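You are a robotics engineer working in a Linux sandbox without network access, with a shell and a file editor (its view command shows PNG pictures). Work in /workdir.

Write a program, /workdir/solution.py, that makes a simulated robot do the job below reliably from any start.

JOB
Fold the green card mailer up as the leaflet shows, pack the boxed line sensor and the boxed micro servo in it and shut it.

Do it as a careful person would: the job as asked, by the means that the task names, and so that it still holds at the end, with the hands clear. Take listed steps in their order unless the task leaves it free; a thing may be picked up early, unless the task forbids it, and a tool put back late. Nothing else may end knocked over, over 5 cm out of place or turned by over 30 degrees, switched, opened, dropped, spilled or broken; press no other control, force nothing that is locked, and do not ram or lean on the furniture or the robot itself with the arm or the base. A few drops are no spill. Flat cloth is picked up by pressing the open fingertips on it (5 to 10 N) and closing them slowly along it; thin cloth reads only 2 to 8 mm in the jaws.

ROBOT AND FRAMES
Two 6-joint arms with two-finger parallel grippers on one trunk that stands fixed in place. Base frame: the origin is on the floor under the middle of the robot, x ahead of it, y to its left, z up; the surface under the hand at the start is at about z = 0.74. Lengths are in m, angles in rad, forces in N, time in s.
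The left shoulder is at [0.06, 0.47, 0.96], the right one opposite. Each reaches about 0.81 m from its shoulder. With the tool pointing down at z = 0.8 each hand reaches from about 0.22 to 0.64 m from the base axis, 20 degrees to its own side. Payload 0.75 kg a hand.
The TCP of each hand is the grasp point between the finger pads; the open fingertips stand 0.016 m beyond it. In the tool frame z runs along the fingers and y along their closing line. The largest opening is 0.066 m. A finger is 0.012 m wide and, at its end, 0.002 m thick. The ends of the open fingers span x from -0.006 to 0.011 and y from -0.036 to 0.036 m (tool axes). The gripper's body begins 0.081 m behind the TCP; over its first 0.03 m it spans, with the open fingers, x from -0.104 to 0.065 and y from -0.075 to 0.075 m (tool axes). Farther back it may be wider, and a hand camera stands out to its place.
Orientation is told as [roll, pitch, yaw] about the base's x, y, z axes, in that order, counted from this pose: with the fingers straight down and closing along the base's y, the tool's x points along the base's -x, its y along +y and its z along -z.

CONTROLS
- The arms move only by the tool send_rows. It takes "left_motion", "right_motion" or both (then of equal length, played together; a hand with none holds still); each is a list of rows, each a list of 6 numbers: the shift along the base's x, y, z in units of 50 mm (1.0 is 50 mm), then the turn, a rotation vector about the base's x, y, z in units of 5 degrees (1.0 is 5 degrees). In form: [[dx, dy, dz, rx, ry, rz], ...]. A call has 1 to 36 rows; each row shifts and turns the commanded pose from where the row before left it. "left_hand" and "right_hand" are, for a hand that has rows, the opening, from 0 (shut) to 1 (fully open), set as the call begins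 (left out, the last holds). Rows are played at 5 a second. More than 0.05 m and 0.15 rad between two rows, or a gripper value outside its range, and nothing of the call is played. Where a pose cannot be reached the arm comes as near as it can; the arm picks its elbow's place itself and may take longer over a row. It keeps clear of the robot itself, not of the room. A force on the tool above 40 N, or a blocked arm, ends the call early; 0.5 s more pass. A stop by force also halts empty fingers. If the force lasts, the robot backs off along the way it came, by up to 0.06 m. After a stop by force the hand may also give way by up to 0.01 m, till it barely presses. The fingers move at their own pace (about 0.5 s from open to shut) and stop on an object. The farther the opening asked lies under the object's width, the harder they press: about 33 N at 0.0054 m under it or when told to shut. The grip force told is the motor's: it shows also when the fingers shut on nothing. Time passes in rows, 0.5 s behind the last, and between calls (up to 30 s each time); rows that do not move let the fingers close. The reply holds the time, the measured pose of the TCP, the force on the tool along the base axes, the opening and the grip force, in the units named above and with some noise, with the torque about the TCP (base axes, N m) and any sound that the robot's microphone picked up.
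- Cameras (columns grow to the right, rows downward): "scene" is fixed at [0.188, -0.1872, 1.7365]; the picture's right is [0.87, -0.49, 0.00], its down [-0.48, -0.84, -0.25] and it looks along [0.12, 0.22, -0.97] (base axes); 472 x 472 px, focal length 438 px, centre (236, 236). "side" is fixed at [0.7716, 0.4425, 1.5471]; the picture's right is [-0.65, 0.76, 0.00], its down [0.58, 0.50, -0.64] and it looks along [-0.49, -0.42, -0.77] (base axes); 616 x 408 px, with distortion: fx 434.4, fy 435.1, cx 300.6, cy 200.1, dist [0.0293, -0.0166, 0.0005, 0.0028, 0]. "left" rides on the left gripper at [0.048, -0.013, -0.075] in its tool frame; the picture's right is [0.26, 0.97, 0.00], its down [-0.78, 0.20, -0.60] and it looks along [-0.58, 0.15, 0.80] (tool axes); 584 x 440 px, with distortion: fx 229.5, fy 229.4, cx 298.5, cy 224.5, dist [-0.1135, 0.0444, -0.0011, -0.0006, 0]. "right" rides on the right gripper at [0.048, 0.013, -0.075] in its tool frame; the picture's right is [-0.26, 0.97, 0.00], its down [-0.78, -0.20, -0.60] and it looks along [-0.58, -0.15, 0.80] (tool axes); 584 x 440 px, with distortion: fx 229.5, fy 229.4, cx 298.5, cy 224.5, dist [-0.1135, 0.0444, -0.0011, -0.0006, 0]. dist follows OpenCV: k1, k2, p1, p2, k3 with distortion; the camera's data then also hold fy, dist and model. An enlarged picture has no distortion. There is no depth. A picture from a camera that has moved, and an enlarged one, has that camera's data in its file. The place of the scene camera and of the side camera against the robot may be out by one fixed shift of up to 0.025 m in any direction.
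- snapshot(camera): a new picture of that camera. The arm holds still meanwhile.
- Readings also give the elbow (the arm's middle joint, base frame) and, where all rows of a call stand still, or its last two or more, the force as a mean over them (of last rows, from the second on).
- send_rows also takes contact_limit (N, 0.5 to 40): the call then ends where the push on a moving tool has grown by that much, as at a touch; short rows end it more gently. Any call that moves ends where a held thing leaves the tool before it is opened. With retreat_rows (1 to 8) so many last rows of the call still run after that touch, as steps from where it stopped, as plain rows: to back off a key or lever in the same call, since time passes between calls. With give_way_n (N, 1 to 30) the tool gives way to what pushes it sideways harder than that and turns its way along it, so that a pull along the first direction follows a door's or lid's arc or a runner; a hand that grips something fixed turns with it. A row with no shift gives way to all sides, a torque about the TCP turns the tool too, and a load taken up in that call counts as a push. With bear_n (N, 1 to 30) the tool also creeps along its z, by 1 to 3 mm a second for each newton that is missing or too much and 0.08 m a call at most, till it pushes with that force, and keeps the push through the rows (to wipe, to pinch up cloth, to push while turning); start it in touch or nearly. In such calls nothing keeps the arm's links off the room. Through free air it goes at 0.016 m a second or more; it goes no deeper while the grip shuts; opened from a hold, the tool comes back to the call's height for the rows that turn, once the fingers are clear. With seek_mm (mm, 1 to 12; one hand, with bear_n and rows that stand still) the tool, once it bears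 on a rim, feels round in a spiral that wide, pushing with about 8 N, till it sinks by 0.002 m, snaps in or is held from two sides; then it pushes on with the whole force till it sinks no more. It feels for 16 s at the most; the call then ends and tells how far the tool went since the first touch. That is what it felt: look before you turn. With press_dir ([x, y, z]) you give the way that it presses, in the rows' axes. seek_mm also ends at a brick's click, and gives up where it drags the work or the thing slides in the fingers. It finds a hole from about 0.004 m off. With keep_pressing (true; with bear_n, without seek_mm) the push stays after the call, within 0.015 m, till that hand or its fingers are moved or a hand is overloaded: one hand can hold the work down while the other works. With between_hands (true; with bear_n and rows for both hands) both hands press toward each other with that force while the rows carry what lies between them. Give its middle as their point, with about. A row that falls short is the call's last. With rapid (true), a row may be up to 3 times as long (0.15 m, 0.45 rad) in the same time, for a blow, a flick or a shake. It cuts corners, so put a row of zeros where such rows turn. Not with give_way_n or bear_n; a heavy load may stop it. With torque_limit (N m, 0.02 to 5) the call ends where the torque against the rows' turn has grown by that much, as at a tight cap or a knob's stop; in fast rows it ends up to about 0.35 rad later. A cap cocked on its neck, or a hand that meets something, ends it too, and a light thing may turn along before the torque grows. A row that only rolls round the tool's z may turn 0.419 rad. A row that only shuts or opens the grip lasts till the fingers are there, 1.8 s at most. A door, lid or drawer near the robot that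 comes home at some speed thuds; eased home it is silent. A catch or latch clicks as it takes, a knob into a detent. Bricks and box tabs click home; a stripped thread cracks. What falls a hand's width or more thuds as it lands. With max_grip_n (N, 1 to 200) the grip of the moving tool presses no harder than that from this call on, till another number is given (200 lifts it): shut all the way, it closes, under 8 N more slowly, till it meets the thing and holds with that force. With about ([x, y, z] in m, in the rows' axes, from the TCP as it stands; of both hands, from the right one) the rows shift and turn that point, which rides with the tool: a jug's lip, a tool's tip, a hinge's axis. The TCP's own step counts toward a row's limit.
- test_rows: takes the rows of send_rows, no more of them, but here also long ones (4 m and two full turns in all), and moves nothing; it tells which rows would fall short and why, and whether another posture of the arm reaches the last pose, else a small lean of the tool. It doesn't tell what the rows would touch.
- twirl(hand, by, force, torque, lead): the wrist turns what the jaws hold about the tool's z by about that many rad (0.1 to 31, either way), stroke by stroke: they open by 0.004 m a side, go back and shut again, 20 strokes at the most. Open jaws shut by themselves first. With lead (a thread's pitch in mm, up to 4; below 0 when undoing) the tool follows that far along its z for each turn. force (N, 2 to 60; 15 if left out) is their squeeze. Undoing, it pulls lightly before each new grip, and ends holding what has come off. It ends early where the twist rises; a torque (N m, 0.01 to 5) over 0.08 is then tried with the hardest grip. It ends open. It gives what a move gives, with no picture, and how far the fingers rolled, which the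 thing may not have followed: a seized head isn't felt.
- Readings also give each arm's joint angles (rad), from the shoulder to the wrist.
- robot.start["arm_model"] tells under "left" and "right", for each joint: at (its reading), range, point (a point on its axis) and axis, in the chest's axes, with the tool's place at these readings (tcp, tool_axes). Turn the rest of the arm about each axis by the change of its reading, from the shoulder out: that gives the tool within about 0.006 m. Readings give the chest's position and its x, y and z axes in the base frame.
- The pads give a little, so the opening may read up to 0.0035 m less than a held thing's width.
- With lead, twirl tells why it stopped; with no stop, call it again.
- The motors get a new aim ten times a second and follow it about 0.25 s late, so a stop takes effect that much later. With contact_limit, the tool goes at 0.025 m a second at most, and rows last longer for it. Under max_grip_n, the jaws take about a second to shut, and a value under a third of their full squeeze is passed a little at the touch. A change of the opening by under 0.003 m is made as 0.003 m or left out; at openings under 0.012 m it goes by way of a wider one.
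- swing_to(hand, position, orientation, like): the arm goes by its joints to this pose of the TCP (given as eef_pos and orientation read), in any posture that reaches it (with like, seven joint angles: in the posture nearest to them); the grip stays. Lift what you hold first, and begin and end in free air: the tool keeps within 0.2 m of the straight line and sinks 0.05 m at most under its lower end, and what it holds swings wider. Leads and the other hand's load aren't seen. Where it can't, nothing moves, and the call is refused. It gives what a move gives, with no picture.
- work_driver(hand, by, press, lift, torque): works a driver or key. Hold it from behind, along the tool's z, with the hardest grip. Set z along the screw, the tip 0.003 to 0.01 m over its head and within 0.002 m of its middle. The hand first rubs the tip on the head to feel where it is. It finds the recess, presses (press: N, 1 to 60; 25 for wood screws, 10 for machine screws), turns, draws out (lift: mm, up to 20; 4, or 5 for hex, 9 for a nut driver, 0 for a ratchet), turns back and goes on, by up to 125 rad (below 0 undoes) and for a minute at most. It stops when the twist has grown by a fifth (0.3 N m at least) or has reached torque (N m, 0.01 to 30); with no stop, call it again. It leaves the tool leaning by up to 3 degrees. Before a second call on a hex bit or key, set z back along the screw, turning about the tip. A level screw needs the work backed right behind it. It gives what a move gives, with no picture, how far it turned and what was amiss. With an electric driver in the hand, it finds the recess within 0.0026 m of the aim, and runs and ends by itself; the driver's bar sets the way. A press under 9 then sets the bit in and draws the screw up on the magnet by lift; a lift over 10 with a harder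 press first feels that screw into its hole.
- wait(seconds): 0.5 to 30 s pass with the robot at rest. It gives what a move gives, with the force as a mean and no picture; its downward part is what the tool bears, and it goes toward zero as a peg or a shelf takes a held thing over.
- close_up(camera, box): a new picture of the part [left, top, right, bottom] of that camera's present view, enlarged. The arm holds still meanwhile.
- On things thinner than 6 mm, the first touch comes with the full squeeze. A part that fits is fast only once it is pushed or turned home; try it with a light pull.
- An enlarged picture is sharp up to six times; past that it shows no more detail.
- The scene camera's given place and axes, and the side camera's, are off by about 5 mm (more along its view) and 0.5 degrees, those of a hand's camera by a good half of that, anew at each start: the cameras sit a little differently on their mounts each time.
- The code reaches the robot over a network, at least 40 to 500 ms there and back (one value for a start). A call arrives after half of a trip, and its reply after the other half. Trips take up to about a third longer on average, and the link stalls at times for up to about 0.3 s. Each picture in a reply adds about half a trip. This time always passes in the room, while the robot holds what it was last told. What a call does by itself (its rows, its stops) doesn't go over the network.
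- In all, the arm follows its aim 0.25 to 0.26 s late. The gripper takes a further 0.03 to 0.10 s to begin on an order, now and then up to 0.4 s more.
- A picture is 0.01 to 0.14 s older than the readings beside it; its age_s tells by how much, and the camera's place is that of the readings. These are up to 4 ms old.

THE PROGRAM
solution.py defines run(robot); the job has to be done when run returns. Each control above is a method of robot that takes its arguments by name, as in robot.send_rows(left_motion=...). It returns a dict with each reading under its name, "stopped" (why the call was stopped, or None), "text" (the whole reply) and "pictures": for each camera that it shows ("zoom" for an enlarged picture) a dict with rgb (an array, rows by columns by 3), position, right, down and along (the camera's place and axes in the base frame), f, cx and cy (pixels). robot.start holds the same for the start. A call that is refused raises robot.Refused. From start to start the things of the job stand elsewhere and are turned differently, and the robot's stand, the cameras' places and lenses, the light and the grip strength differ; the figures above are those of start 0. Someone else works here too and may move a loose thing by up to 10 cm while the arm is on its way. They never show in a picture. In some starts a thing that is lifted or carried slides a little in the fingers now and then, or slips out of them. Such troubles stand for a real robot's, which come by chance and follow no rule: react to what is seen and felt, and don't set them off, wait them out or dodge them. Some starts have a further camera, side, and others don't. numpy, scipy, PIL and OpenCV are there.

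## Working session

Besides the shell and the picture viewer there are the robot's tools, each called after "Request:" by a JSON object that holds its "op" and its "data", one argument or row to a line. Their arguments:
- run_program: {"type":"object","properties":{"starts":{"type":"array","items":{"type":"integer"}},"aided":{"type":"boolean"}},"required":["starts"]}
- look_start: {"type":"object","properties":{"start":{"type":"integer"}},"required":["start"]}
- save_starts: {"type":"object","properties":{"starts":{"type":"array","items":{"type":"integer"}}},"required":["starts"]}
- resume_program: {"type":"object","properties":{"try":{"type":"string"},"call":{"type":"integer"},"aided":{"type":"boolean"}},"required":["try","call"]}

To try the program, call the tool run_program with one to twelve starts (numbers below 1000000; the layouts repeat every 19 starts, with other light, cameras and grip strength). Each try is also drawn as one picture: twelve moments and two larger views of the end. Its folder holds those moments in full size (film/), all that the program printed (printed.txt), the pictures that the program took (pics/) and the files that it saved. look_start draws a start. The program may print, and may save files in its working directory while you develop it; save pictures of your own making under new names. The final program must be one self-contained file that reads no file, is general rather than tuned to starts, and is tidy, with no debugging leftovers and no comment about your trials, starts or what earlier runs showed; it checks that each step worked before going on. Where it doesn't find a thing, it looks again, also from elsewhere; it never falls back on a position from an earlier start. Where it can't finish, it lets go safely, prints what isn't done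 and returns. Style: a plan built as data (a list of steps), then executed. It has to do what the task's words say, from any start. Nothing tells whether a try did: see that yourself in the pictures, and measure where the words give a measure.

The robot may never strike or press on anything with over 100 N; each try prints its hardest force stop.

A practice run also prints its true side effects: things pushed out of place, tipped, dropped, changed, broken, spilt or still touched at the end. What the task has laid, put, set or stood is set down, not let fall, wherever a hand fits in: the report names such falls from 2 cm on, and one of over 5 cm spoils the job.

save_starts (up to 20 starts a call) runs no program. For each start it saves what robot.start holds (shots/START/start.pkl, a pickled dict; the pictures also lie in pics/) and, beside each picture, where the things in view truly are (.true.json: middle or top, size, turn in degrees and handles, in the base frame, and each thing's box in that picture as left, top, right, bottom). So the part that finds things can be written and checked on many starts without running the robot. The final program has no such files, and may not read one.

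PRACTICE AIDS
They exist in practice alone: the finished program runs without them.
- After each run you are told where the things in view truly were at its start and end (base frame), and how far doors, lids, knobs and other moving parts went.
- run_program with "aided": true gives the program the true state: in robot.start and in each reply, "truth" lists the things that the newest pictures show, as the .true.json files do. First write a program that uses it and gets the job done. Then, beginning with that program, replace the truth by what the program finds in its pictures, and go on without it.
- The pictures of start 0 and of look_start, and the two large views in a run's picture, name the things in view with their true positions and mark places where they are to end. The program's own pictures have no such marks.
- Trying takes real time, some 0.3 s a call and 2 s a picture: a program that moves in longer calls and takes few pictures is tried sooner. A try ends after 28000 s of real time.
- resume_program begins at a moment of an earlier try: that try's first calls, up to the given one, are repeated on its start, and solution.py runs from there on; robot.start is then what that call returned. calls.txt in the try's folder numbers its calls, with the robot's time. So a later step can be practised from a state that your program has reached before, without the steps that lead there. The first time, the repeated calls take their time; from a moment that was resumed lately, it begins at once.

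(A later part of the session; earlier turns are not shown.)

```bash
cd /workdir/w; cat base.py kin.py model.py
```

```text
import numpy as np, json, cv2, time
from scipy.spatial.transform import Rotation as Rot
R0=np.diag([-1.,1,-1])
def rot_of(rpy): return Rot.from_euler('xyz',rpy).as_matrix()@R0
def rpy_of(R): return Rot.from_matrix(R@R0).as_euler('xyz')
def rv(v): return Rot.from_rotvec(v).as_matrix()
def unit(v): v=np.asarray(v,float); return v/np.linalg.norm(v)
def frame(z,y):
    z=unit(z); y=np.asarray(y,float); y=unit(y-z*(y@z)); return np.column_stack([np.cross(y,z),y,z])
def f3(v,n=1): return '['+' '.join(f'{x:.{n}f}' for x in np.ravel(v))+']'
class Bot:
    def __init__(s,robot):
        s.r=robot; s.last=robot.start
        s.cmd={h:s.pose(h) for h in('left','right')}
    def pose(s,h): return np.array(s.last[h+'_eef_pos']),rot_of(s.last[h+'_orientation'])
    def move(s,speed=0.02,turn=0.1,settle=0,**kw):
        paths={h:kw.pop(h) for h in('left','right') if h in kw}
        rows={h:[] for h in paths}
        for k in range(max(len(p) for p in paths.values())):
            seg={}
            for h,p in paths.items():
                P,R=p[min(k,len(p)-1)]
                seg[h]=(np.array(P)-s.cmd[h][0],Rot.from_matrix(R@s.cmd[h][1].T).as_rotvec()); s.cmd[h]=(np.array(P,float),R)
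            n=int(max(1,np.ceil(max(max(np.linalg.norm(d)/speed,np.linalg.norm(w)/turn) for d,w in seg.values()))))
            for h,(d,w) in seg.items(): rows[h]+=[list(d/n/0.05)+list(w/n/np.radians(5))]*n
        for h in rows: rows[h]+=[[0]*6]*settle
        N=len(rows[h])
        for i in range(0,N,36):
            s.last=s.r.send_rows(**{h+'_motion':rows[h][i:i+36] for h in rows},**kw)
            if s.last['stopped']:
                print('STOPPED',s.last['stopped'])
                for h in rows: s.cmd[h]=s.pose(h)
                break
        with open('log.jsonl','a') as f:
            f.write(json.dumps({'cmd':{h:[s.cmd[h][0].tolist(),s.cmd[h][1].tolist()] for h in s.cmd},'r':{k:v for k,v in s.last.items() if k not in('pictures',)}})+'\n')
        return s.last
    def show(s,h,tag=''):
        p,R=s.pose(h); c,Rc=s.cmd[h]
        print(tag,h,'t',s.last['time_s'],'pos',f3(p*1e3),'err',f3((p-c)*1e3),'rerr',f3(np.degrees(Rot.from_matrix(R@Rc.T).as_rotvec())),'F',s.last[h+'_wrist_force'],'w',s.last[h+'_grip_width'])
def project(c,P):
    d=np.atleast_2d(P)-c['position']; z=d@c['along']; x=d@c['right']/z; y=d@c['down']/z
    if 'dist' in c:
        k1,k2,p1,p2,k3=c['dist']; r2=x*x+y*y; g=1+k1*r2+k2*r2*r2
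        x,y=x*g+2*p1*x*y+p2*(r2+2*x*x),y*g+p1*(r2+2*y*y)+2*p2*x*y
    return np.column_stack([c['cx']+c['f']*x,c['cy']+c.get('fy',c['f'])*y])
def zoom(robot,cam,P,size):
    c=robot.start['pictures'][cam]; u,v=project(c,P)[0]; H,W=c['rgb'].shape[:2]
    r=size/2*c['f']/((np.array(P)-c['position'])@c['along']); rx=r*W/H
    u=np.clip(u,rx,W-rx); v=np.clip(v,r,H-r)
    return robot.close_up(camera=cam,box=[int(u-rx),int(v-r),int(u+rx),int(v+r)])
STD=('stops so','time_s','left_','right_','left joints','right joints','chest','taken')
def extra(r): return [l for l in r['text'].split('\n') if not l.startswith(STD)]
SH={'left':np.array([0.06,0.47,0.96]),'right':np.array([0.06,-0.47,0.96])}
def lean(az,tilt,y):
    az,tilt=np.radians([az,tilt]); return frame((np.sin(tilt)*np.cos(az),np.sin(tilt)*np.sin(az),-np.cos(tilt)),y)
def tip(P,R): return (np.array(P,float)-0.016*R[:,2],R)
def short(n):
    return n.replace('green card mailer','').replace('right','R').replace('left','L').replace(' wall','').replace(' ','')
def angles(r): return {short(t['name']):t['now'] for t in r.get('truth',[]) if 'now' in t}
def state(r):
    o=''
    for t in r.get('truth',[]):
        if t['name']=='green card mailer': o=f"M{f3(np.array(t['centre'])*1e3,0)}{t['yaw']:.0f}/{t['tilt']} "
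    return o+' '.join(f'{k}={v:.0f}' for k,v in sorted(angles(r).items()) if abs(v)>0.6)

def mk(b):
    def mv(tag,**k):
        r=b.move(**k); o=tag
        for h in('left','right'):
            if h in k:
                p,R=b.pose(h); c,Rc=b.cmd[h]; t=p+0.016*R[:,2]
                o+=f" {h[0]}tip{f3(t*1e3)} e{f3((t-c-0.016*Rc[:,2])*1e3,0)} F{f3(r[h+'_wrist_force'],0)}"
        print(o,state(r),*extra(r)); return r
    return mv
def load(f):
    c=json.load(open(f[:-4]+'.json')); c={k:(np.array(v) if isinstance(v,list) else v) for k,v in c.items()}
    c['rgb']=cv2.imread(f)[:,:,::-1].copy(); return c
L1=np.hypot(0.3,0.05955); A1=np.arctan2(0.05955,0.3); L2=0.3; L3=0.1997
def ry(a): c,s=np.cos(a),np.sin(a); return np.array([[c,0,s],[0,1,0],[-s,0,c]])
def rz(a): c,s=np.cos(a),np.sin(a); return np.array([[c,-s,0],[s,c,0],[0,0,1]])
def rx(a): c,s=np.cos(a),np.sin(a); return np.array([[1,0,0],[0,c,-s],[0,s,c]])
E=np.array([[0,0,1.],[0,1,0],[-1,0,0]])
def fk(h,q):
    """q = six joints. Returns tcp, R, elbow, wrist."""
    g=1 if h=='right' else -1
    A=rz(g*q[0])@ry(q[1]); el=SH[h]+A@[0.05955,0,0.3]
    B=A@ry(q[2]-np.pi/2+0.0); wr=el+B@[L2,0,0]
    C=B@rx(g*q[3])@ry(q[4])@rx(g*q[5]); R=C@E
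    return wr+L3*R[:,2],R,el,wr
def ik(h,p,R,flip=False):
    g=1 if h=='right' else -1
    w=np.array(p)-L3*R[:,2]-SH[h]; az=np.arctan2(w[1],w[0]); r=np.hypot(w[0],w[1]); d=np.hypot(r,w[2])
    if d>L1+L2: return None
    e=np.arctan2(w[2],r)+np.arccos((L1*L1+d*d-L2*L2)/(2*L1*d)); q1=np.pi/2-e-A1
    slope=np.arctan2(L1*np.sin(e)-w[2],r-L1*np.cos(e)); q2=slope-q1+np.pi/2
    M=(rz(az)@ry(slope)).T@R@E.T
    s=-1 if flip else 1
    b=s*np.arccos(np.clip(M[0,0],-1,1)); a=np.arctan2(s*M[1,0],-s*M[2,0]); c=np.arctan2(s*M[0,1],s*M[0,2])
    return np.array([g*az,q1,q2,g*a,b,g*c])
TIP=np.array([0.0036,0,0.0156])
def jac(h,q):
    """Jacobian of the fingertip."""
    p,R=fk(h,q)[:2]; p=p+R@TIP; J=np.zeros((6,6))
    for j in range(6):
        d=np.zeros(6); d[j]=1e-6; p2,R2=fk(h,q+d)[:2]; D=R2@R.T
        J[:3,j]=(p2+R2@TIP-p)/1e-6; J[3:,j]=np.array([D[2,1],D[0,2],D[1,0]])/1e-6
    return J
CARD=0.003
def _mirror(pts): return [(u,-v) for u,v in pts]
def _panels():
    """name -> (parent, hinge point, hinge axis, outline); flat blank, mm, u towards the lid, v to the left."""
    def both(half): return half+_mirror(half)[::-1]
    notch=[(-113.4+11*np.cos(a),11.2*np.sin(a)) for a in np.radians([15,45,70,90])]
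    P={'base':(None,(0,0),(1,0),both([(-54,93.3),(54.1,93.3)])),
       'front':('base',(-54,0),(0,1),both(notch+[(-113.4,91.2),(-54,91.2)])),
       'back':('base',(54.1,0),(0,-1),both([(54.1,91.2),(114.3,91.2)])),
       'lid':('back',(113,0),(0,-1),both([(113,83.3),(218.8,83.3)])),
       'tuck':('lid',(217.4,0),(0,-1),both([(217.4,77.7),(249,77.7),(257.2,76),(264.8,70.9),(269.2,64.1),(270.9,55.8)]))}
    ear=[(57.6,89.9),(57.6,135.8),(61.8,140.3),(95.5,140.2),(109.8,115),(111.2,89.9)]
    side={'outer':('base',93.3,[(-55.6,93.3),(-55.6,153.8),(55.6,153.8),(55.6,93.3)]),
          'top':('outer',152.3,[(-51.5,152.3),(-51.5,159.2),(51.5,159.2),(51.5,152.3)]),
          'inner':('top',159.15,[(-51.4,159.2),(-48.4,216.9),(-40,216.9),(-16,216.9),(16,216.9),(40,216.9),(48.4,216.9),(51.4,159.2)]),
          'fear':('front',89.9,[(-u,v) for u,v in ear]),'bear':('back',89.9,ear),
          'wing':('lid',81.85,[(116.5,81.85),(117.7,90.7),(121.6,99.2),(128,107.6),(137,116.3),(149,125.1),(160.8,132.3),(193.5,132.3),(212.2,81.85)])}
    for s,g in(('L',1),('R',-1)):
        for n,(par,v,pts) in side.items():
            P[s+n]=(s+par if par in side else par,(0,g*v),(g,0),pts if g>0 else _mirror(pts))
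    return {n:(par,np.array([*p,0])*1e-3,np.array([*a,0.]),np.array([(u,v,0) for u,v in pts])*1e-3) for n,(par,p,a,pts) in P.items()}
PANELS=_panels()
def place_panels(pose,fold):
    """pose = (x, y, z of the card's mid-plane, yaw); fold = {panel: degrees}. -> {panel: (R, t)}"""
    out={'base':(rz(pose[3]),np.array(pose[:3],float))}
    for n,(par,p,a,_) in PANELS.items():
        if par:
            R,t=out[par]; H=rv(a*np.radians(fold.get(n,0))); out[n]=(R@H,t+R@(p-H@p))
    return out
def inside(poly,pts):
    x,y=pts[:,0:1],pts[:,1:2]; a=poly; b=np.roll(poly,-1,0)
    with np.errstate(divide='ignore',invalid='ignore'):
        hit=((a[:,1]>y)!=(b[:,1]>y))&(x<a[:,0]+(y-a[:,1])*(b[:,0]-a[:,0])/(b[:,1]-a[:,1]))
    return hit.sum(1)%2==1
def _rim(step=0.004):
    rows=[]
    for n,(_,_,_,poly) in PANELS.items():
        for a,b in zip(poly,np.roll(poly,-1,0)):
            L=np.linalg.norm(b-a); t=(b-a)/L; o=np.array([t[1],-t[0],0])
            if inside(poly,((a+b)/2+3e-4*o)[None])[0]: o=-o
            k=max(1,int((L-0.002)/step))
            for s in (np.arange(k)+0.5)/k:
                p=a+(b-a)*s
                if n[1:]=='inner' and abs(p[1])>0.216 and 0.015<abs(p[0])<0.041: continue
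                rows.append((n,p,t,o))
    names=np.array([r[0] for r in rows]); P,T,O=(np.array([r[i] for r in rows]) for i in(1,2,3))
    free=np.ones(len(P),bool)
    for d in(0.001,0.004,0.007):
        for n in PANELS: free&=~inside(PANELS[n][3],P+d*O)
    return names,P,T,O,free
RIM=_rim()
```

```bash
cd /workdir/w; cat arm.py
```

```text
import re
SIDES=('left','right'); SGN={'left':1,'right':-1}
DRAG=np.array([5,11.5,5,1,0,6])*1e-3
STIFF=np.array([43,265,227,78,37,10.4])
def logm(R): return Rot.from_matrix(R).as_rotvec()
def tip_of(h,q): p,R=fk(h,q)[:2]; return p+R@TIP,R
def joints_for(h,P,R): return ik(h,np.asarray(P)-R@TIP,R)
def sag(h,q):
    p,R,el,wr=fk(h,q); out=rz(-SGN[h]*q[0])[:,0]; c=p-0.12*R[:,2]-0.01*R[:,0]
    t2=9.81*(0.7*(wr-el)+0.9*(c-el))@out; t1=t2+9.81*2.6*(el-SH[h])@out
    return np.array([0,0.002*t1,0.0013*t2,0,0,0])
class Arm:
    def __init__(s,h,r):
        s.h=h; s.off=np.zeros(6); s.drag=np.zeros(6); s.bias=np.zeros(6); s.grip=1.0; s.read(r); s.restart()
    def read(s,r):
        h=s.h; s.q=np.delete(r[h+'_joint angles'],2); s.p=np.array(r[h+'_eef_pos']); s.R=rot_of(r[h+'_orientation'])
        s.force=np.array(r[h+'_wrist_force']); s.width=r[h+'_grip_width']
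    def restart(s): s.sent=(s.p,s.R); s.aim=s.q.copy(); s.drag[:]=0; s.push=np.zeros(3)
    def pose(s):
        P,R=tip_of(s.h,s.q+s.off); return P+s.p-fk(s.h,s.q)[0],R
    def goal(s): return tip_of(s.h,s.aim+s.off)
    def error(s):
        (P,R),(Pg,Rg)=s.pose(),s.goal(); return np.r_[P-Pg,logm(R@Rg.T)]
    def row(s,q):
        s.push=q[6:]; q=q[:6]-s.off; s.drag=np.clip(s.drag+(q-s.aim)/0.003,-1,1); s.aim=q
        P,R=tip_of(s.h,q+DRAG*s.drag-sag(s.h,q)+jac(s.h,q+s.off)[:3].T@s.push/STIFF); R=rv(-s.bias[3:])@R; p=P-s.bias[:3]-[0,0,0.007]-R@TIP
        d,w=p-s.sent[0],logm(R@s.sent[1].T); k=min(1,0.049/max(np.linalg.norm(d),1e-9),0.148/max(np.linalg.norm(w),1e-9))
        s.sent=(s.sent[0]+k*d,rv(k*w)@s.sent[1])
        return [*(k*d/0.05),*(k*w/np.radians(5))]
    def leg(s,x0,by_joints,P,R,F=(0,0,0)):
        """function of 0..1 -> joints and push"""
        q1=joints_for(s.h,P,R)
        if q1 is None: raise ValueError(f'{s.h} out of reach {P}')
        x1=np.r_[q1,F]
        if by_joints: return lambda t:x0+(x1-x0)*t
        P0,Ra=tip_of(s.h,x0); w=logm(R@Ra.T)
        return lambda t:np.r_[joints_for(s.h,P0+(P-P0)*t,rv(w*t)@Ra),(x0+(x1-x0)*t)[6:]]
class Rig:
    def __init__(s,robot):
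        s.robot=robot; s.last=robot.start; s.arm={h:Arm(h,robot.start) for h in SIDES}; s.calls=0
    def go(s,paths,speed=0.1,grip=None,by_joints=False,rest=0,learn=False,**kw):
        """paths: {hand: [(P,R),...]}; speed m/s"""
        n=max(len(p) for p in paths.values()); at={h:np.r_[s.arm[h].aim+s.arm[h].off,s.arm[h].push] for h in paths}; pts={h:[at[h]] for h in paths}; T=[0]
        for k in range(n):
            legs={h:s.arm[h].leg(at[h],by_joints,*p[min(k,len(p)-1)]) for h,p in paths.items()}
            for t in np.linspace(0,1,9)[1:]:
                dt=1e-6
                for h in paths:
                    q=legs[h](t); (P0,Ra),(P1,Rb)=tip_of(h,at[h]),tip_of(h,q)
                    dt=max(dt,np.linalg.norm(P1-P0)/speed,np.linalg.norm(logm(Rb@Ra.T))/min(0.6,speed*12),np.abs(q-at[h])[:6].max()/min(1.0,speed*20),np.abs(q-at[h])[6:].max()/15); at[h]=q; pts[h].append(q)
                T.append(T[-1]+dt)
        N=max(1,int(np.ceil(T[-1]/0.2))); ts=np.r_[np.linspace(0,T[-1],N+1)[1:],[T[-1]]*rest]
        Q={h:np.column_stack([np.interp(ts,T,c) for c in np.array(pts[h]).T]) for h in paths}
        for h,g in (grip or {}).items(): s.arm[h].grip=g; kw[h+'_hand']=g
        i=0; again=0
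        while i<len(ts):
            s.take(s.robot.send_rows(**{h+'_motion':[s.arm[h].row(q) for q in Q[h][i:i+36]] for h in Q},**kw))
            why=s.last['stopped']
            if why and 'held thing' in why and again<6:
                print('slip',why[:30]); again+=1; i=min(i+int(re.search(r'row (\d+)',why)[1])-1,len(ts)-1)
                for h,a in s.arm.items():
                    a.sent=(a.p,a.R)
                    if h not in Q: Q[h]=np.tile(np.r_[a.aim+a.off,a.push],(len(ts),1))
            elif why or 'out of reach' in s.last['text']:
                print('STOPPED',why)
                for h in (SIDES if why else paths): s.arm[h].restart()
                return False
            else: i+=36
        if learn:
            for h in paths: s.arm[h].bias+=s.arm[h].error()*np.array([.7,.7,.7,.4,.4,.4])
        return True
    def take(s,r):
        s.last=r; s.calls+=1
        for a in s.arm.values(): a.read(r)
        with open('log.jsonl','a') as f:
            f.write(json.dumps({'arm':{h:{'sent':[a.sent[0].tolist(),a.sent[1].tolist()],'aim':a.aim.tolist(),'drag':a.drag.tolist(),'bias':a.bias.tolist(),'off':a.off.tolist(),'push':a.push.tolist(),'grip':a.grip} for h,a in s.arm.items()},'r':{k:v for k,v in r.items() if k!='pictures'}})+'\n')
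    def restore(s,run):
        for l in open(f'/workdir/runs/{run}/log.jsonl'):
            d=json.loads(l)
            if d['r']['time_s']>s.robot.start['time_s']+1e-6: break
            keep=d
        for h,a in s.arm.items():
            d=keep['arm'][h]; a.sent=tuple(map(np.array,d['sent'])); a.grip=d['grip']
            for k in('aim','drag','bias','off','push'): setattr(a,k,np.array(d[k]))
import pickle
class Halt(Exception): pass
class Dev:
    """Experiment helpers in the mailer frame (mm, z from the bench)."""
    def __init__(s,robot,start=7,run=None):
        if run is None: start=0 if abs(robot.start['left_eef_pos'][1]-0.0828)<1e-3 else 7
        s.rig=Rig(robot); s.robot=robot; pose,s.cal=pickle.load(open(f'/workdir/w/cal{start}.pkl','rb')); s.M=np.r_[pose[:2],0.74]; s.yaw=pose[2]; s.side=1; s.ang={}; s.fold={}; s.was={}
        s.shift=pose-{7:(0.3552,0.0104,0),0:(0.3322,-0.0519,0.003)}[start]
        for h in SIDES: s.rig.arm[h].off=s.cal[h][:6]
        if run: s.rig.restore(run)
        s.track()
    def track(s):
        for t in s.rig.last.get('truth',[]):
            if t['name']=='green card mailer' and t['tilt']<3 and not getattr(s,'frozen',0):
                c=np.array(t['centre'][:2])+s.shift[:2]; y=np.radians(t['yaw']+90)+s.shift[2]; s.seen=t
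                if np.abs(c-s.M[:2]).max()>0.0009: s.M[:2]=c
                if abs(y-s.yaw)>0.012: s.yaw=y
        s.ang.update(angles(s.rig.last))
    def W(s,p,R,F=(0,0,0)):
        if s.side<0: m=np.diag([1.,-1,1]); p,R,F=m@np.array(p,float),m@R@m,m@np.array(F,float)
        return s.M+rz(s.yaw)@np.array(p,float)*1e-3,rz(s.yaw)@R,rz(s.yaw)@F
    def go(s,tag,speed=0.1,quiet=False,fold={},**k):
        if s.side<0:
            k={{'L':'R','R':'L'}.get(a,a):b for a,b in k.items()}; fold={{'L':'R','R':'L'}.get(a[0],a[0])+a[1:]:b for a,b in fold.items()}
            if 'grip' in k: k['grip']={SIDES[a=='left']:b for a,b in k['grip'].items()}
        if s.fold is not None: s.was=s.fold; s.fold={**s.fold,**fold}
        paths={h:[s.W(*x) for x in k.pop(h[0].upper())] for h in SIDES if h[0].upper() in k}
        M,yaw=s.M.copy(),s.yaw
        ok=s.rig.go(paths,speed,**k)
        o=tag; s.track()
        if tag=='drag' and 'Fake' in str(s.robot):
            s.M[:2]=s.goal[:2]; s.yaw=s.goal[2]
            for t in s.rig.last.get('truth',[]):
                if t['name']=='green card mailer': t['centre'][:2]=s.goal[:2]-s.shift[:2]; t['yaw']=np.degrees(s.goal[2]-s.shift[2])-90
        for h in paths:
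            a=s.rig.arm[h]; Q=rz(-yaw)
            o+=f" {h[0]}{f3(Q@(a.pose()[0]-M)*1e3)}e{f3(Q@a.error()[:3]*1e3,0)}F{f3(Q@a.force,0)}"
        if not quiet or not ok or extra(s.rig.last): print(o,state(s.rig.last),*extra(s.rig.last))
        if not ok: raise Halt
        return ok
    def hold(s,t): s.rig.take(s.robot.wait(seconds=t)); s.track(); print('held',state(s.rig.last))
    def hand(s,k): return s.rig.arm[SIDES[(k=='R')==(s.side>0)]]
    def tip(s,k): return np.array([1,s.side,1])*(rz(-s.yaw)@(s.hand(k).pose()[0]-s.M))*1e3
    def reach(s,tag,k,P,R,F=(0,0,0),axes=(1,1,1),n=2):
        x=np.array(P,float)
        for _ in range(n):
            e=(s.tip(k)-P)*axes
            if np.linalg.norm(e)<1.2: break
            x=x-np.clip(e,-12,12); s.go(tag,0.03,**{k:[(x,R,F)]},rest=1)
    def look(s,tag):
        for c in('left','right','scene'):
            r=s.robot.snapshot(camera=c)
            pickle.dump({'tag':tag,'side':s.side,'r':r,'M':s.M,'yaw':s.yaw,'fold':s.fold,'ang':s.ang,'last':s.rig.last,'cal':s.cal,'shift':s.shift},open(f"look_{s.rig.last['time_s']:06.1f}_{tag}_{c}.pkl",'wb'))
            s.ang.update(angles(r))
    def shot(s,*cams):
        for c in cams: s.robot.snapshot(camera=c)
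    def zoom(s,cam,p,size):
        import pickle
        c=pickle.load(open('/workdir/shots/7/start.pkl','rb'))['pictures'][cam]; P=s.W(p,np.eye(3))[0]; u,v=project(c,P)[0]; H,W=c['rgb'].shape[:2]
        r=size/2*c['f']/((P-c['position'])@c['along']); w=r*W/H
        u=np.clip(u,w,W-w); v=np.clip(v,r,H-r); s.robot.close_up(camera=cam,box=[int(u-w),int(v-r),int(u+w),int(v+r)])
def pad(X,R,s,gap,F=(0,0,0)): return (np.array(X,float)-s*gap/2*R[:,1],R,F)
def cs(a): return np.cos(np.radians(a)),np.sin(np.radians(a))
def about(H,e,a,r,off=0,n=(0,0,1)):
    c,s=cs(a); e=np.array(e,float); n=np.array(n,float)
    return np.array(H,float)+r*(c*e+s*n)+off*(s*e-c*n),c*e+s*n
def tool(du,dv,y):
    """Hand stands du, dv degrees towards +u, +v of its tip."""
    return frame(-unit([np.tan(np.radians(du)),np.tan(np.radians(dv)),1]),y)
def T(du,dv,ro): return tool(du,dv,(*cs(ro),0))
def joystick(H,e,L,R,top,N=5):
    """land, preload, arc with the pad of the open gripper's outer finger"""
    e=np.array(e,float); X=np.array(H,float)+e*L; X[2]=0; k=np.sign(R[:,1]@e)
    land=[pad(X+3*e+[0,0,7],R,k,66.6),pad(X+3*e,R,k,66.6,(0,0,-4))]
    load=[pad(X,R,k,66.6,-N*e+[0,0,-2])]
    arc=[]
    for a in np.linspace(0,top,int(top/10)+1)[1:]:
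        P,d=about(H,e,a,L,1.2); arc.append(pad(P,R,k,66.6,-N*d))
    return land,load,arc
def on_panel(name,fold,p,Rl):
    R,t=place_panels((0,0,0.0015,0),fold)[name]; return R@np.array(p,float)+t*1e3,R@Rl
```

```bash
cd /workdir/w; cat steps.py
```

```text
FAKE=lambda d:'Fake' in str(d.robot)
U,V,Z=np.eye(3)
def wing_grasp(f,b,l,w,be=0,r=28):
    P,R=on_panel('Lwing',{'back':b,'lid':l,'Lwing':w},(180,81.85+r,0),rz(np.radians(-be))@frame((0,-1,0),(0,0,1)))
    H=np.array([-54,0,1.5]); Q=ry(np.radians(-f)); return H+Q@(P-H),Q@R
def sweep(fn,a,b,n=4): return [fn(*(np.array(a)+(np.array(b)-np.array(a))*t)) for t in np.linspace(0,1,n+1)[1:]]
def pin(u,v,R,F,z=5): return [((u,v,z),R),((u,v,z),R,(0,0,-F))]
def wing_lift(d):
    Rh=tool(-25,-22,(0,1,0)); Rl=tool(0,14,(0,1,0)); H=(177,81.85,1.5); e=(0,1,0); N=10
    land,load,arc=joystick(H,e,50.45,Rl,50,N)
    for a,n in((62,7),(75,4),(90,2),(102,0)):
        P,r=about(H,e,a,50.45-(10-n)*.6,1.2); arc.append(pad(P,tool(-(10-n),14,V),1,66.6,-n*r))
    d.go('to',0.2,L=[(land[0][0]+[0,0,80],Rl)],R=[((174,-45,80),Rh)],by_joints=True,grip={'right':0,'left':1},quiet=True)
    d.look('wing')
    d.go('to',0.1,L=[(land[0][0]+[0,0,8],Rl)],R=[((174,-45,18),Rh)],learn=True,rest=1,quiet=True)
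    d.go('near',L=land[:1],R=[((174,-45,10),Rh)],learn=True,rest=1,quiet=True)
    d.zoom('scene',(170,70,0),0.12)
    d.go('land',0.03,L=land[1:],R=pin(174,-45,Rh,24),rest=1,quiet=True)
    d.go('load',0.02,L=load,R=[((174,-45,5),Rh,(0,N/2,-24))],rest=1,quiet=True)
    d.go('arc',0.04,L=arc,R=[((174,-45,5),Rh,(0,N/2,-24))]*5+[((174,-45,5),Rh,(0,0,-20))],rest=1,fold={'Lwing':100})
    d.go('off',0.1,L=[pad((177,100,60),Rl,1,66.6),pad((177,130,70),Rl,1,66.6),((177,140,80),Rl)],R=[((174,-45,8),Rh),((174,-45,50),Rh)],quiet=True,fold={'Lwing':48})
    return 42 if FAKE(d) else min(44,d.ang.get('Llidwing',0))
def break_front(d,w):
    Rh=tool(0,-40,(-1,0,0)); g=wing_grasp
    def gt(f,b,l,w,be,N,T): P,R=g(f,b,l,w,be); r=unit([P[0]+54,0,P[2]]); return P,R,N*r+T*np.cross(r,V)
    d.go('turn',0.2,L=[(g(0,0,0,w,0,90)[0]+[0,0,20],g(0,0,0,w)[1])],R=[((-76,0,45),Rh)],by_joints=True,grip={'left':0.4},quiet=True)
    d.look('pinch')
    d.go('pre',0.15,L=[g(0,0,0,w,0,66)],R=[((-76,0,14),Rh)],learn=True,rest=1,quiet=True)
    d.go('in',0.06,L=[g(0,0,0,w)],R=pin(-76,0,Rh,22),rest=1)
    d.go('pinch',L=[g(0,0,0,w)],grip={'left':0},rest=3,quiet=True); print(d.rig.arm['left'].width)
    d.zoom('scene',(20,0,40),0.14); d.fold=None
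    d.go('f25',0.1,L=sweep(gt,(0,0,0,w,0,0,0),(25,12,0,25,0,2,1)))
    d.go('f68',0.15,L=sweep(gt,(25,12,0,25,0,2,1),(70,10,0,15,0,3,1)),rest=2)
    d.go('f30',0.15,L=sweep(gt,(70,10,0,15,0,3,1),(30,8,0,25,0,0,0)))
    Rp=tool(-28,-14,-U)
    d.go('f0',0.1,L=[g(30,8,0,25)]*2+sweep(g,(30,8,0,25),(0,8,0,30),3),R=[((-76,0,8),Rh),((-76,-15,50),Rh),((-50,-30,60),tool(-8,-8,-U)),((-18,-40,50),Rp),((-18,-40,14),Rp)],rest=1)
    d.fold={'front':30,'back':8,'Lwing':30}
def crank_back(d):
    Rp=tool(-28,-14,-U); g=wing_grasp; u,v=-18,-40
    def gt(b,w,be,N,T): P,R=g(0,b,0,w,be); r=unit([P[0]-54,0,P[2]]); return P,R,N*r+T*np.cross(r,V)
    d.look('crank')
    d.go('pin',0.05,R=pin(u,v,Rp,24),rest=1,quiet=True)
    d.go('b55',0.1,L=sweep(gt,(8,30,0,0,0),(28,25,4,3,1.5),2)+sweep(gt,(28,25,4,3,1.5),(55,18,10,3,1),3),fold={'back':55,'Lwing':18})
    d.go('b105',0.1,L=sweep(gt,(55,18,10,3,1),(110,10,24,2,1.2),5),rest=1,fold={'back':108,'Lwing':10})
    d.go('flat',0.1,L=sweep(gt,(110,10,24,2,1.2),(110,-20,24,2,1.2),3),rest=1,fold={'Lwing':-20},quiet=True)
    d.hold(3)
    d.go('ret',0.12,L=sweep(gt,(110,-20,24,2,1.2),(95,3,20,1,0.5),2)+sweep(gt,(95,3,20,1,0.5),(60,3,15,0,0)),fold={'back':60,'Lwing':3})
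    d.go('rel',0.1,L=[g(0,60,0,3,15)],grip={'left':0.5},rest=2,quiet=True)
def behind(b,r,v,ga,de,tw=0):
    """Closed fingers on the outside of the back wall's plane."""
    P,e=about((54.1,v,1.5),U,b,r,3); n=np.cross(V,e); c,s=cs(ga); c2,s2=cs(de)
    c3,s3=cs(b-tw); e=np.array([c3,0,s3]); n=np.cross(V,e)
    return P,frame(-(c2*(c*V+s*e)+s2*n),-n)
def push_back(d):
    Rp=tool(-28,-14,-U); Rs=tool(0,-33,-U); B=behind; g=wing_grasp
    d.go('out',0.15,L=[g(0,60,0,3,15,80),B(48,120,175,28,8,0)],R=[((-18,-40,10),Rp),((-18,-50,50),Rp),((-10,-170,60),tool(-5,-8,-U))],quiet=True,fold={'back':55})
    d.look('back')
    d.go('pin2',0.15,R=[((0,-182,40),Rs),((0,-182,14),Rs)],grip={'left':0,'right':1},L=[B(48,112,165,28,8,0)],rest=1,learn=True,quiet=True)
    d.go('over',0.1,L=[B(48,105,110,30,8,0),B(48,105,65,30,8,0)],R=pin(0,-182,Rs,16),rest=1)
    d.go('p100',0.1,L=sweep(B,(48,105,65,30,8,0),(105,110,50,35,20,15),5),fold={'back':100},quiet=True)
    d.go('p125',0.1,L=sweep(B,(105,110,50,35,20,15),(128,105,45,45,15,35),3),rest=1,fold={'back':124})
    press_back(d)
def press_back(d,top=152):
    B=behind; Rw=B(140,52,45,50,15,50)[1]
    def W(b,r,f=0): P,e=about((54.1,45,1.5),U,b,r,3.5); return P,Rw,f*np.array([-0.3,0,-1])
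    d.go('slide',0.08,L=[W(131,80),W(135,52,2)],fold={'back':135},rest=1,quiet=True)
    d.go('p150',0.04,L=[W(142,52,6),W(top,52,14)],rest=2,fold={'back':top})
    d.zoom('side',(0,0,30),0.2)
    d.hold(5); d.hold(7)
    d.go('ret',0.1,L=[W(138,52,2),W(128,75),B(112,105,50,38,20,20)]+sweep(B,(112,105,50,38,20,20),(76,105,55,25,12,0),3)+[B(76,105,170,25,12,0)],fold={'back':88,'Lbear':-30,'Rbear':-30})
def front_pad(a,r,v,du,dv,gap=50):
    P,e=about((-54,v,1.5),-U,a,r,1.5); R=tool(du,dv,U); return pad(P,R,-1,gap)
def push_front(d,a0=26,top=152):
    Rs=tool(0,-33,-U); v=-25; F=front_pad; R0_=tool(0,12,U)
    x=np.array([-54-59.4*cs(a0)[0]-8,v,12])
    d.go('to',0.2,L=[((-30,120,100),tool(0,20,U)),(pad(x,R0_,-1,50)[0]+[0,30,75],R0_)],R=[((0,-182,14),Rs)],grip={'left':50/66.6},by_joints=True,quiet=True)
    d.look('front')
    d.go('down',0.1,L=[pad(x+[0,0,40],R0_,-1,50),pad(x,R0_,-1,50)],R=pin(0,-182,Rs,18),rest=1,quiet=True)
    d.zoom('side',(-60,0,30),0.16)
    d.go('f90',0.05,L=[pad(x+[9,0,0],R0_,-1,50),pad((-95,v,26),R0_,-1,50),pad((-78,v,42),R0_,-1,50),F(90,50,v,-8,16)[:2]+(2.5*U,)],fold={'front':90})
    def G(a,du,f,k): P,R,_=F(a,50,v,du,16); return P,R,np.array([k,0,-f])
    d.go('f145',0.05,L=[G(110,-12,1,2.5),G(130,-16,2.5,2),G(142,-20,6,2),G(top,-20,14,4)],fold={'front':top},rest=2)
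    d.hold(5); d.hold(7)
    d.go('ret',0.1,L=sweep(F,(150,50,v,-20,18),(80,52,v,-8,16))+[F(84,90,v,-8,16),((-60,0,110),T(-8,16,0))],R=pin(0,-182,Rs,18)[1:]*4+[((0,-182,8),Rs),((0,-182,40),Rs)],fold={'front':88,'Lfear':-30,'Rfear':-30},rest=1)
def drag(d,goal,N=6):
    Rs=tool(0,-33,-U); Rl=tool(0,30,U); d.goal=np.array(goal,float)
    d.go('to',0.2,L=[((0,200,80),Rl)],R=[((0,-182,5),Rs,(0,0,-N))],grip={'left':50/66.6},by_joints=True,quiet=True)
    d.look('drag')
    d.go('to',0.1,L=[((0,182,14),Rl)],learn=True,rest=1,quiet=True)
    d.go('pin',0.05,L=pin(0,182,Rl,N),quiet=True)
    Q=rz(goal[2]-d.yaw); s=rz(-d.yaw)@np.r_[d.goal[:2]-d.M[:2],0]*1e3; F=0.4*N*unit(s)-N*Z
    d.go('drag',0.05,L=[(Q@(0,182,5)+s,Q@Rl,F)],R=[(Q@(0,-182,5)+s,Q@Rs,F)],rest=2)
    d.go('up',0.1,L=[((0,182,8),Rl),((0,170,80),Rl)],R=[((0,-182,8),Rs),((0,-182,14),Rs)],rest=1)
def ear_tip(name,wall,a,r,z,R,f=0):
    g=-1 if name[1]=='f' else 1
    P,Q=on_panel(name,{'front':wall,'back':wall,name:a},(g*(54+z),89.9+r,0),np.eye(3)); n=-Q[:,2]
    return P+n*(1.5+4.85*abs(n@R[:,0])+1.3*abs(n@R[:,1])),R,-f*n
def ears(d,top=150):
    Rp=T(-14,0,270); E=lambda n,a,du,f=0,w=88:ear_tip(n,w,a,38,13,T(du,np.interp(a,(-25,45),(54,48)) if n[1]=='b' else 48,30),f); Rf=T(-10,48,30)
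    d.go('to',0.2,L=[((-30,190,90),T(-5,30,40)),((60,190,60),T(-15,48,30))],R=[((-30,-170,90),T(-10,-10,240)),((-12,-35,85),Rp)],grip={'left':0,'right':0.75},by_joints=True,quiet=True)
    d.look('ears')
    d.go('down',0.12,L=[((112,165,22),T(-10,54,30))],R=[((-2,-35,14),Rp)],learn=True,rest=1,quiet=True)
    d.go('pin',0.05,R=pin(-2,-35,Rp,20),L=[E('Lbear',-62,-10)],quiet=True)
    for n,du in(('Lbear',(-12,-18,-25,-31,-31,-31,-31)),('Lfear',(-9,-12,-10,-6,-2,2,4))):
        if n=='Lfear': d.go('round',0.15,L=[((5,135,30),Rf),((-30,175,30),Rf),((-102,165,20),T(-4,48,30)),E(n,-52,-4)],quiet=True)
        d.zoom('side',(0,90*d.side,30),0.13)
        d.go('e145',0.06,L=[E(n,a,t,f,w) for (a,f,w),t in zip(((-25,.5,88),(10,.7,88),(45,.7,88),(75,.7,88),(100,.7,87),(125,.7,85),(top,.7,84)),du)],fold={n:top,'back':85,'front':85},rest=1)
        d.reach('fix','L',*E(n,top,du[-1],.7,84),n=1)
        d.hold(10)
        d.go('ret',0.08,L=[E(n,120,du[-2],0,84),E(n,98,du[-3],0,84),(E(n,98,du[-3])[0]+[0,32,0],E(n,98,du[-3])[1])],fold={n:88},rest=1)
    d.go('away',0.15,L=[((-10,175,70),Rf)],R=[((-2,-35,8),Rp),((-12,-35,85),Rp)],quiet=True)
def nudge(d):
    Rp=T(-14,0,270); Rf=T(-10,48,30); Rn=T(28,50,30)
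    d.go('pin',0.1,R=[((-2,-35,14),Rp)]+pin(-2,-35,Rp,15),L=[((-50,170,50),Rf)],quiet=True)
    d.go('nf',0.12,L=[((-95,150,45),Rf),((-95,70,45),Rf),((-57,70,45),Rf)],rest=1,fold={'front':90})
    d.go('nb',0.15,L=[((-80,80,45),Rf),((-70,160,60),Rf),((105,170,85),T(0,50,30)),((108,80,85),Rn)],quiet=True)
    d.go('nb',0.06,L=[((57,80,85),Rn)],rest=1,fold={'back':88})
    d.go('nb',0.15,L=[((85,90,85),Rn),((85,175,90),T(0,50,30))],quiet=True)
    d.go('away',0.15,L=[((0,190,90),T(0,30,0))],R=[((-2,-35,8),Rp),((-12,-35,85),Rp)])
def inner_grasp(o,s,du,N=0,r=34):
    P,R=on_panel('Linner',{'Louter':o,'Ltop':s/2,'Linner':s/2},(0,159.15+r,0),rz(np.radians(-du))@frame(-V,Z)); return P,R,N*unit(P-on_panel('Linner',{'Louter':o,'Ltop':s/2,'Linner':s/2},(0,159.15,0),R)[0])
def side_up(d,N=6,lift=15):
    Rp=T(-14,-17,270); Rl=T(0,14,270); v=-33; e=216.9
    K=lambda y,z,F=(0,0,0),R=Rl,g=66.6:pad((0,y,z),R,-1,g,F); P=lambda f,n=22:[((0,v,5),Rp,(0,f,-n))]
    d.go('to',0.2,L=[((-10,190,130),T(-5,10,270)),K(e+3,57)],R=[((-20,-150,120),T(-10,-10,270)),((-14,v,85),Rp)],by_joints=True,grip={'right':0,'left':1},quiet=True)
    d.look('side')
    d.go('to',0.1,L=[K(e+3,15)],R=[((0,v,18),Rp)],learn=True,rest=1,quiet=True)
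    d.go('near',L=[K(e+3,7)],R=[((0,v,10),Rp)],learn=True,rest=1,quiet=True)
    d.zoom('side',(0,150*d.side,20),0.14)
    d.go('land',0.03,L=[K(e+3,0,(0,0,-4))],R=pin(0,v,Rp,22),rest=1,quiet=True)
    d.go('load',0.02,L=[K(e,0,(0,-N,-2))],R=P(N/2),rest=1,quiet=True)
    d.go('mini',0.02,L=[K(e-1.5,lift,(0,-N,0))],rest=4)
    d.go('back',0.04,L=[K(e+6,lift),K(e+5,5),K(e+3,0,(0,0,-3))],R=P(0),rest=1)
    d.go('in',0.02,L=[K(e-2,0,(0,-2.5,-1))],rest=1)
    def A(a,r,n,f,du=0,dv=14,g=66.6):
        X,t=about((0,93.3,1.5),V,a,r,1.5); return pad(X,T(du,dv,270),-1,g,-n*t+f*np.cross(U,t))
    d.go('a15',0.04,L=[A(5,121,2.5,1),A(15,120,2.5,1.3)],rest=1,fold={'Louter':17})
    d.go('a35',0.04,L=[A(25,119,2,1.3),A(35,118,1,1)],rest=1,fold={'Louter':37})
    d.go('a90',0.1,L=[A(50,112,0,.5,-4),A(65,104,0,.5,-8,16),A(80,95,0,1,-12,20,60),A(90,90,0,1.5,-12,24,50)],grip={'left':50/66.6},rest=1,fold={'Louter':90})
    def B(a,f): X,t=about((0,93.3,60.5),V,90+a,29,1.5); return pad(X,T(-12,24,270),-1,50,f*np.cross(U,t))
    d.go('t25',0.04,L=[B(10,3),B(25,5)],R=P(3),rest=1,fold={'Ltop':25})
    d.go('t55',0.04,L=[B(40,4),B(55,3)],R=P(1),rest=1,fold={'Ltop':55})
    d.go('rel',0.12,L=[B(20,0),A(80,105,0,0,-12,20,50),A(62,135,0,0,-12,18,50),pad((-3,165,135),T(-14,18,270),1,48)],R=P(0,16),grip={'left':48/66.6},rest=1,fold={'Louter':45,'Ltop':25})
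def side_roll(d):
    K=lambda v,z,dv,g=48:pad((-3,v,z),T(-14,dv,270),1,g)
    d.look('roll')
    d.go('to',0.15,L=[K(178,120,18),K(178,90,19)],rest=1,learn=True,quiet=True)
    d.go('c1',0.07,L=[K(143,90,22),K(108,96,20),K(77,90,16)],rest=1,fold={'Louter':88,'Ltop':40,'Linner':5})
    d.go('c2',0.05,L=[K(60,80,12),K(52,64,6)],rest=1,fold={'Louter':90,'Ltop':85,'Linner':5})
    Rp=T(-14,-17,270); d.go('unpin',0.12,R=[((0,-33,8),Rp),((-12,-42,80),Rp),((-15,-90,90),Rp)],quiet=True)
    d.go('c3',0.05,L=[K(52,46,2)],rest=1,fold={'Louter':90,'Ltop':90,'Linner':25})
    d.go('c4',0.05,L=[K(58,28,0,38)],grip={'left':38/66.6},rest=1,fold={'Louter':90,'Ltop':90,'Linner':50})
    side_lock(d)
def side_lock(d):
    f=d.fold; d.fold=None; R=T(-14,0,270)
    d.go('sq27',0.04,L=[((-3,82,26),R,(0,0,-1)),((-3,83,10),R,(0,0,-3))],grip={'left':27/66.6},rest=2); print(d.hand('L').width)
    d.go('sq0',0.05,L=[((-3,88,10),R,(0,0,-1))],grip={'left':0},rest=5); print(d.hand('L').width)
    if d.hand('L').width>0.012:
        for k in range(2):
            d.go('again',0.05,L=[((-3,84,8),R,(0,0,-3))],grip={'left':24/66.6},rest=2)
            d.go('sq0',0.05,L=[((-3,88,8),R)],grip={'left':0},rest=5); print(d.hand('L').width)
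            if d.hand('L').width<0.012: break
    d.look('shut')
    d.go('open',0.05,L=[((-3,90,12),R)],grip={'left':0.45},rest=2)
    if d.ang.get('Linner' if d.side>0 else 'Rinner',90)<80: raise Halt
    d.go('up',0.1,L=[((-18,90,90),R)],rest=1); d.fold=f; d.go('up',0.1,L=[((-15,130,110),R)],fold={'Linner':90},quiet=True)
def item(d,name):
    for t in d.robot.snapshot(camera='scene').get('truth',[]) if not FAKE(d) else d.robot.start['truth']:
        if name in t['name']:
            p=rz(-d.yaw)@(np.r_[np.array(t['centre'][:2])+d.shift[:2],0.74]-d.M)*1e3
            return p*[1,d.side,1],((d.side*(t['yaw']-np.degrees(d.yaw))+90)%180-90)
def pack(d,name,v,w):
    p,a=item(d,name); print(name,p,a); R=T(-16,0,270); h=d.hand('L').h; Q=min((rz(np.radians(a+k))@R for k in(0,180)),key=lambda Q:abs(joints_for(h,*d.W(p,Q)[:2])[5]+1.2))
    d.go('to',0.2,L=[(p+[0,0,90],Q)],by_joints=True,grip={'left':1},quiet=True)
    d.look('item')
    d.go('to',0.1,L=[(p+[0,0,30],Q)],learn=True,rest=1,quiet=True)
    d.go('down',0.05,L=[(p+[0,0,6],Q)],rest=1)
    d.go('grip',L=[(p+[0,0,6],Q)],grip={'left':0},rest=5,max_grip_n=15,quiet=True); print(d.hand('L').width)
    d.go('carry',0.15,L=[(p+[0,0,100],Q),((-15,170,105),R),((-10,v,100),R),((0,v,80),R)],learn=True,rest=1); print(d.hand('L').width)
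    d.look('carry')
    d.go('set',0.06,L=[((4,v,40),R),((5,v,8),R,(0,0,-1))],rest=2)
    d.go('free',L=[((5,v,9),R)],grip={'left':(w+9)/66.6},rest=2,max_grip_n=200,quiet=True)
    d.go('up',0.12,L=[((0,v,40),R),((-12,v,100),R),((-30,200,130),R)],quiet=True)
def wing(d,vp,peak=1,g=60):
    Rp=T(-14,-14,270)
    def R(yaw): return rz(np.radians(yaw))@tool(0,54,U)
    def E(a,yaw,f=0,u=58,r=39,gap=g):
        X,e=about((u,81.85,112),V,a,r,1.5,-U); return pad(X,R(yaw),-1,gap,f*np.cross(Z,e))
    d.go('to',0.2,L=[((-30,220,130),T(-5,30,20)),((90,210,130),R(0))],R=[((-30,-170,130),T(-10,-10,240)),((-14,vp,90),Rp)],grip={'left':g/66.6,'right':0},by_joints=True,quiet=True)
    d.look('wing')
    d.go('down',0.12,L=[pad((100,165,112),R(0),-1,g)],R=[((-2,vp,24),Rp)],learn=True,rest=1,quiet=True)
    d.go('pin',0.05,R=pin(-2,vp,Rp,20),L=[E(-25,-8,0,68)],quiet=True)
    d.go('w30',0.04,L=[E(0,-6,.5),E(25,0,peak,52)],fold={'Lwing':25},rest=1)
    d.go('w130',0.06,L=[E(50,0,1,52),E(75,0,1,54),E(100,-4,1,58),E(132,-10,1,60,40)],fold={'Lwing':130},rest=1)
    X=np.array([55,81.85-33,112])
    d.go('sq',0.05,L=[(X+[4,2,0],R(-10))],grip={'left':40/66.6},fold={'Lwing':140},rest=1)
    d.go('sq',0.05,L=[(X,R(-10))],grip={'left':23/66.6},fold={'Lwing':150},rest=2)
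    d.look('wing150')
    d.hold(10)
    d.go('open',0.08,L=[(X,R(-10))],grip={'left':0.75},fold={'Lwing':130},rest=1,quiet=True)
    d.go('ret',0.08,L=[(X+[-10,75,10],R(-10))],fold={'Lwing':90},rest=1)
    d.go('away',0.15,L=[((-10,190,130),R(-10))],R=[((-2,vp,8),Rp),((-22,vp,90),Rp),((-50,-60,110),Rp)])
HL=np.array([54.1+58.9*cs(85)[0],0,1.5+58.9*cs(85)[1]])
def lidR(psi): return ry(np.radians(-psi))@tool(0,np.interp(psi,(0,30),(24,6)),U)
def corner(phi,tau,psi,g):
    """Fingertips on the outer faces of lid and tuck."""
    el=np.array([cs(phi)[0],0,-cs(phi)[1]]); et=np.array([cs(180-phi+tau)[0],0,cs(180-phi+tau)[1]]); nl=np.cross(el,V); nt=np.cross(V,et)
    C=HL-104.4*el; R=lidR(psi); y=R[:,1]
    dl,dt=np.linalg.solve(np.column_stack([el,-et])[[0,2]],(g*y-1.5*(nl-nt))[[0,2]])
    return C+dl*el+1.5*nl-g/2*y-2*np.cross(V,y),R
def on_lid(phi,s,psi,g,F=0):
    el=np.array([cs(phi)[0],0,-cs(phi)[1]]); nl=np.cross(el,V); R=lidR(psi)
    return HL-s*el+3.5*nl-g/2*R[:,1],R,-F*nl
def ledge(d):
    Rp=T(8,-42,90); X=lambda v,z,F=(0,0,0):((0,v,z),Rp,F)
    d.go('to',0.2,R=[((-30,-200,130),T(0,-30,150)),X(-125,100)],L=[((-20,170,200),lidR(15)),((76,10,255),lidR(0))],grip={'right':9/66.6,'left':0.9},by_joints=True,quiet=True)
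    d.look('ledge')
    d.go('near',0.1,R=[X(-99,72)],L=[((78,0,232),lidR(0))],learn=True,rest=1,quiet=True)
    d.go('touch',0.02,R=[X(-93,65),X(-91,63),X(-91,60,(0,1,-18))],rest=2)
    d.zoom('scene',(0,-90,60),0.1)
def tuck(d,top=88):
    def K(psi,r=12,lid=-8):
        R=lidR(psi); el=np.array([-cs(90-lid)[0],0,cs(90-lid)[1]]); a=max(psi-8,0)
        return HL+104.4*el+r*np.array([-cs(a)[1],0,cs(a)[0]]),R
    d.frozen=1
    d.go('fork',0.08,L=[K(0)],quiet=True)
    f=d.fold; d.fold=None
    d.go('t35',0.05,L=[K(0),K(12),K(40)],grip={'left':7/66.6},rest=1)
    d.go('t85',0.08,L=[K(65),K(top)],rest=3)
    d.go('back',0.1,L=[K(65),K(40)],quiet=True)
    d.go('out',0.1,L=[K(40,70)],grip={'left':0.35},rest=1); d.fold={**f,'tuck':42}; d.frozen=0; d.track(); d.frozen=1
def shut(d,t0=42,g=40,tau=116):
    def on_tuck(t,r,psi,f=0,lid=0,g=62):
        R=lidR(psi); P,Q=on_panel('tuck',{'back':85,'lid':lid,'tuck':t},(217.4+r,0,-1.5),np.eye(3)); return P+g/2*R[:,1]-2*np.cross(V,R[:,1]),R,f*Q[:,2]
    d.go('over',0.12,L=[((40,0,245),lidR(20)),on_tuck(t0-25,48,0)],grip={'left':62/66.6},rest=1,learn=True,quiet=True)
    d.look('corner')
    d.go('t105',0.05,L=[on_tuck(t0,42,0),on_tuck(65,42,0,1.5,3),on_tuck(90,42,0,2,5),on_tuck(106,42,0,2,5)],rest=1,fold={'tuck':105,'lid':5})
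    d.go('t116',0.05,L=[corner(86,tau,0,g)+((0,0,-2),)],grip={'left':g/66.6},rest=1,fold={'tuck':tau,'lid':9})
    for ph,ps,F in((70,0,(-1,0,-3)),(55,6,(0,0,-3)),(40,20,(1.5,0,-2)),(30,29,(2,0,-1.5)),(20,36,(2,0,-1.5))):
        d.go(f'phi{ph}',0.05,L=[corner(ph,tau,ps,g)+(F,)],rest=1,fold={'lid':95-ph})
        if ph in(40,20): d.zoom('side',(-20,0,70),0.14)
    d.go('let',0.05,L=[on_lid(17,80,10,g,1.5)],rest=1,fold={'lid':78,'tuck':104})
    d.go('press',0.05,L=[on_lid(8,84,3,g,2),on_lid(0,86,0,g,6)],rest=1,fold={'lid':95,'tuck':85})
    d.hold(12)
    d.go('up',0.08,L=[((-50,0,70),lidR(0)),((-50,20,130),lidR(0))],rest=2)
    d.go('up',0.08,R=[((0,-92,64),T(8,-42,90)),((0,-120,110),T(8,-42,90))],rest=1)
    d.hold(5)
def seat(d):
    R=T(-14,6,0)
    d.go('to',0.15,L=[((-12,100,100),R)],grip={'left':0},by_joints=True,quiet=True)
    d.go('to',0.1,L=[((-2,86,72),R)],learn=True,rest=1,quiet=True)
    d.go('seat',0.03,L=[((0,86,62),R),((0,86,62),R,(0,0,-18))],rest=2)
    d.go('up',0.1,L=[((0,86,66),R),((-15,100,110),R),((-30,200,130),R)],quiet=True)
```

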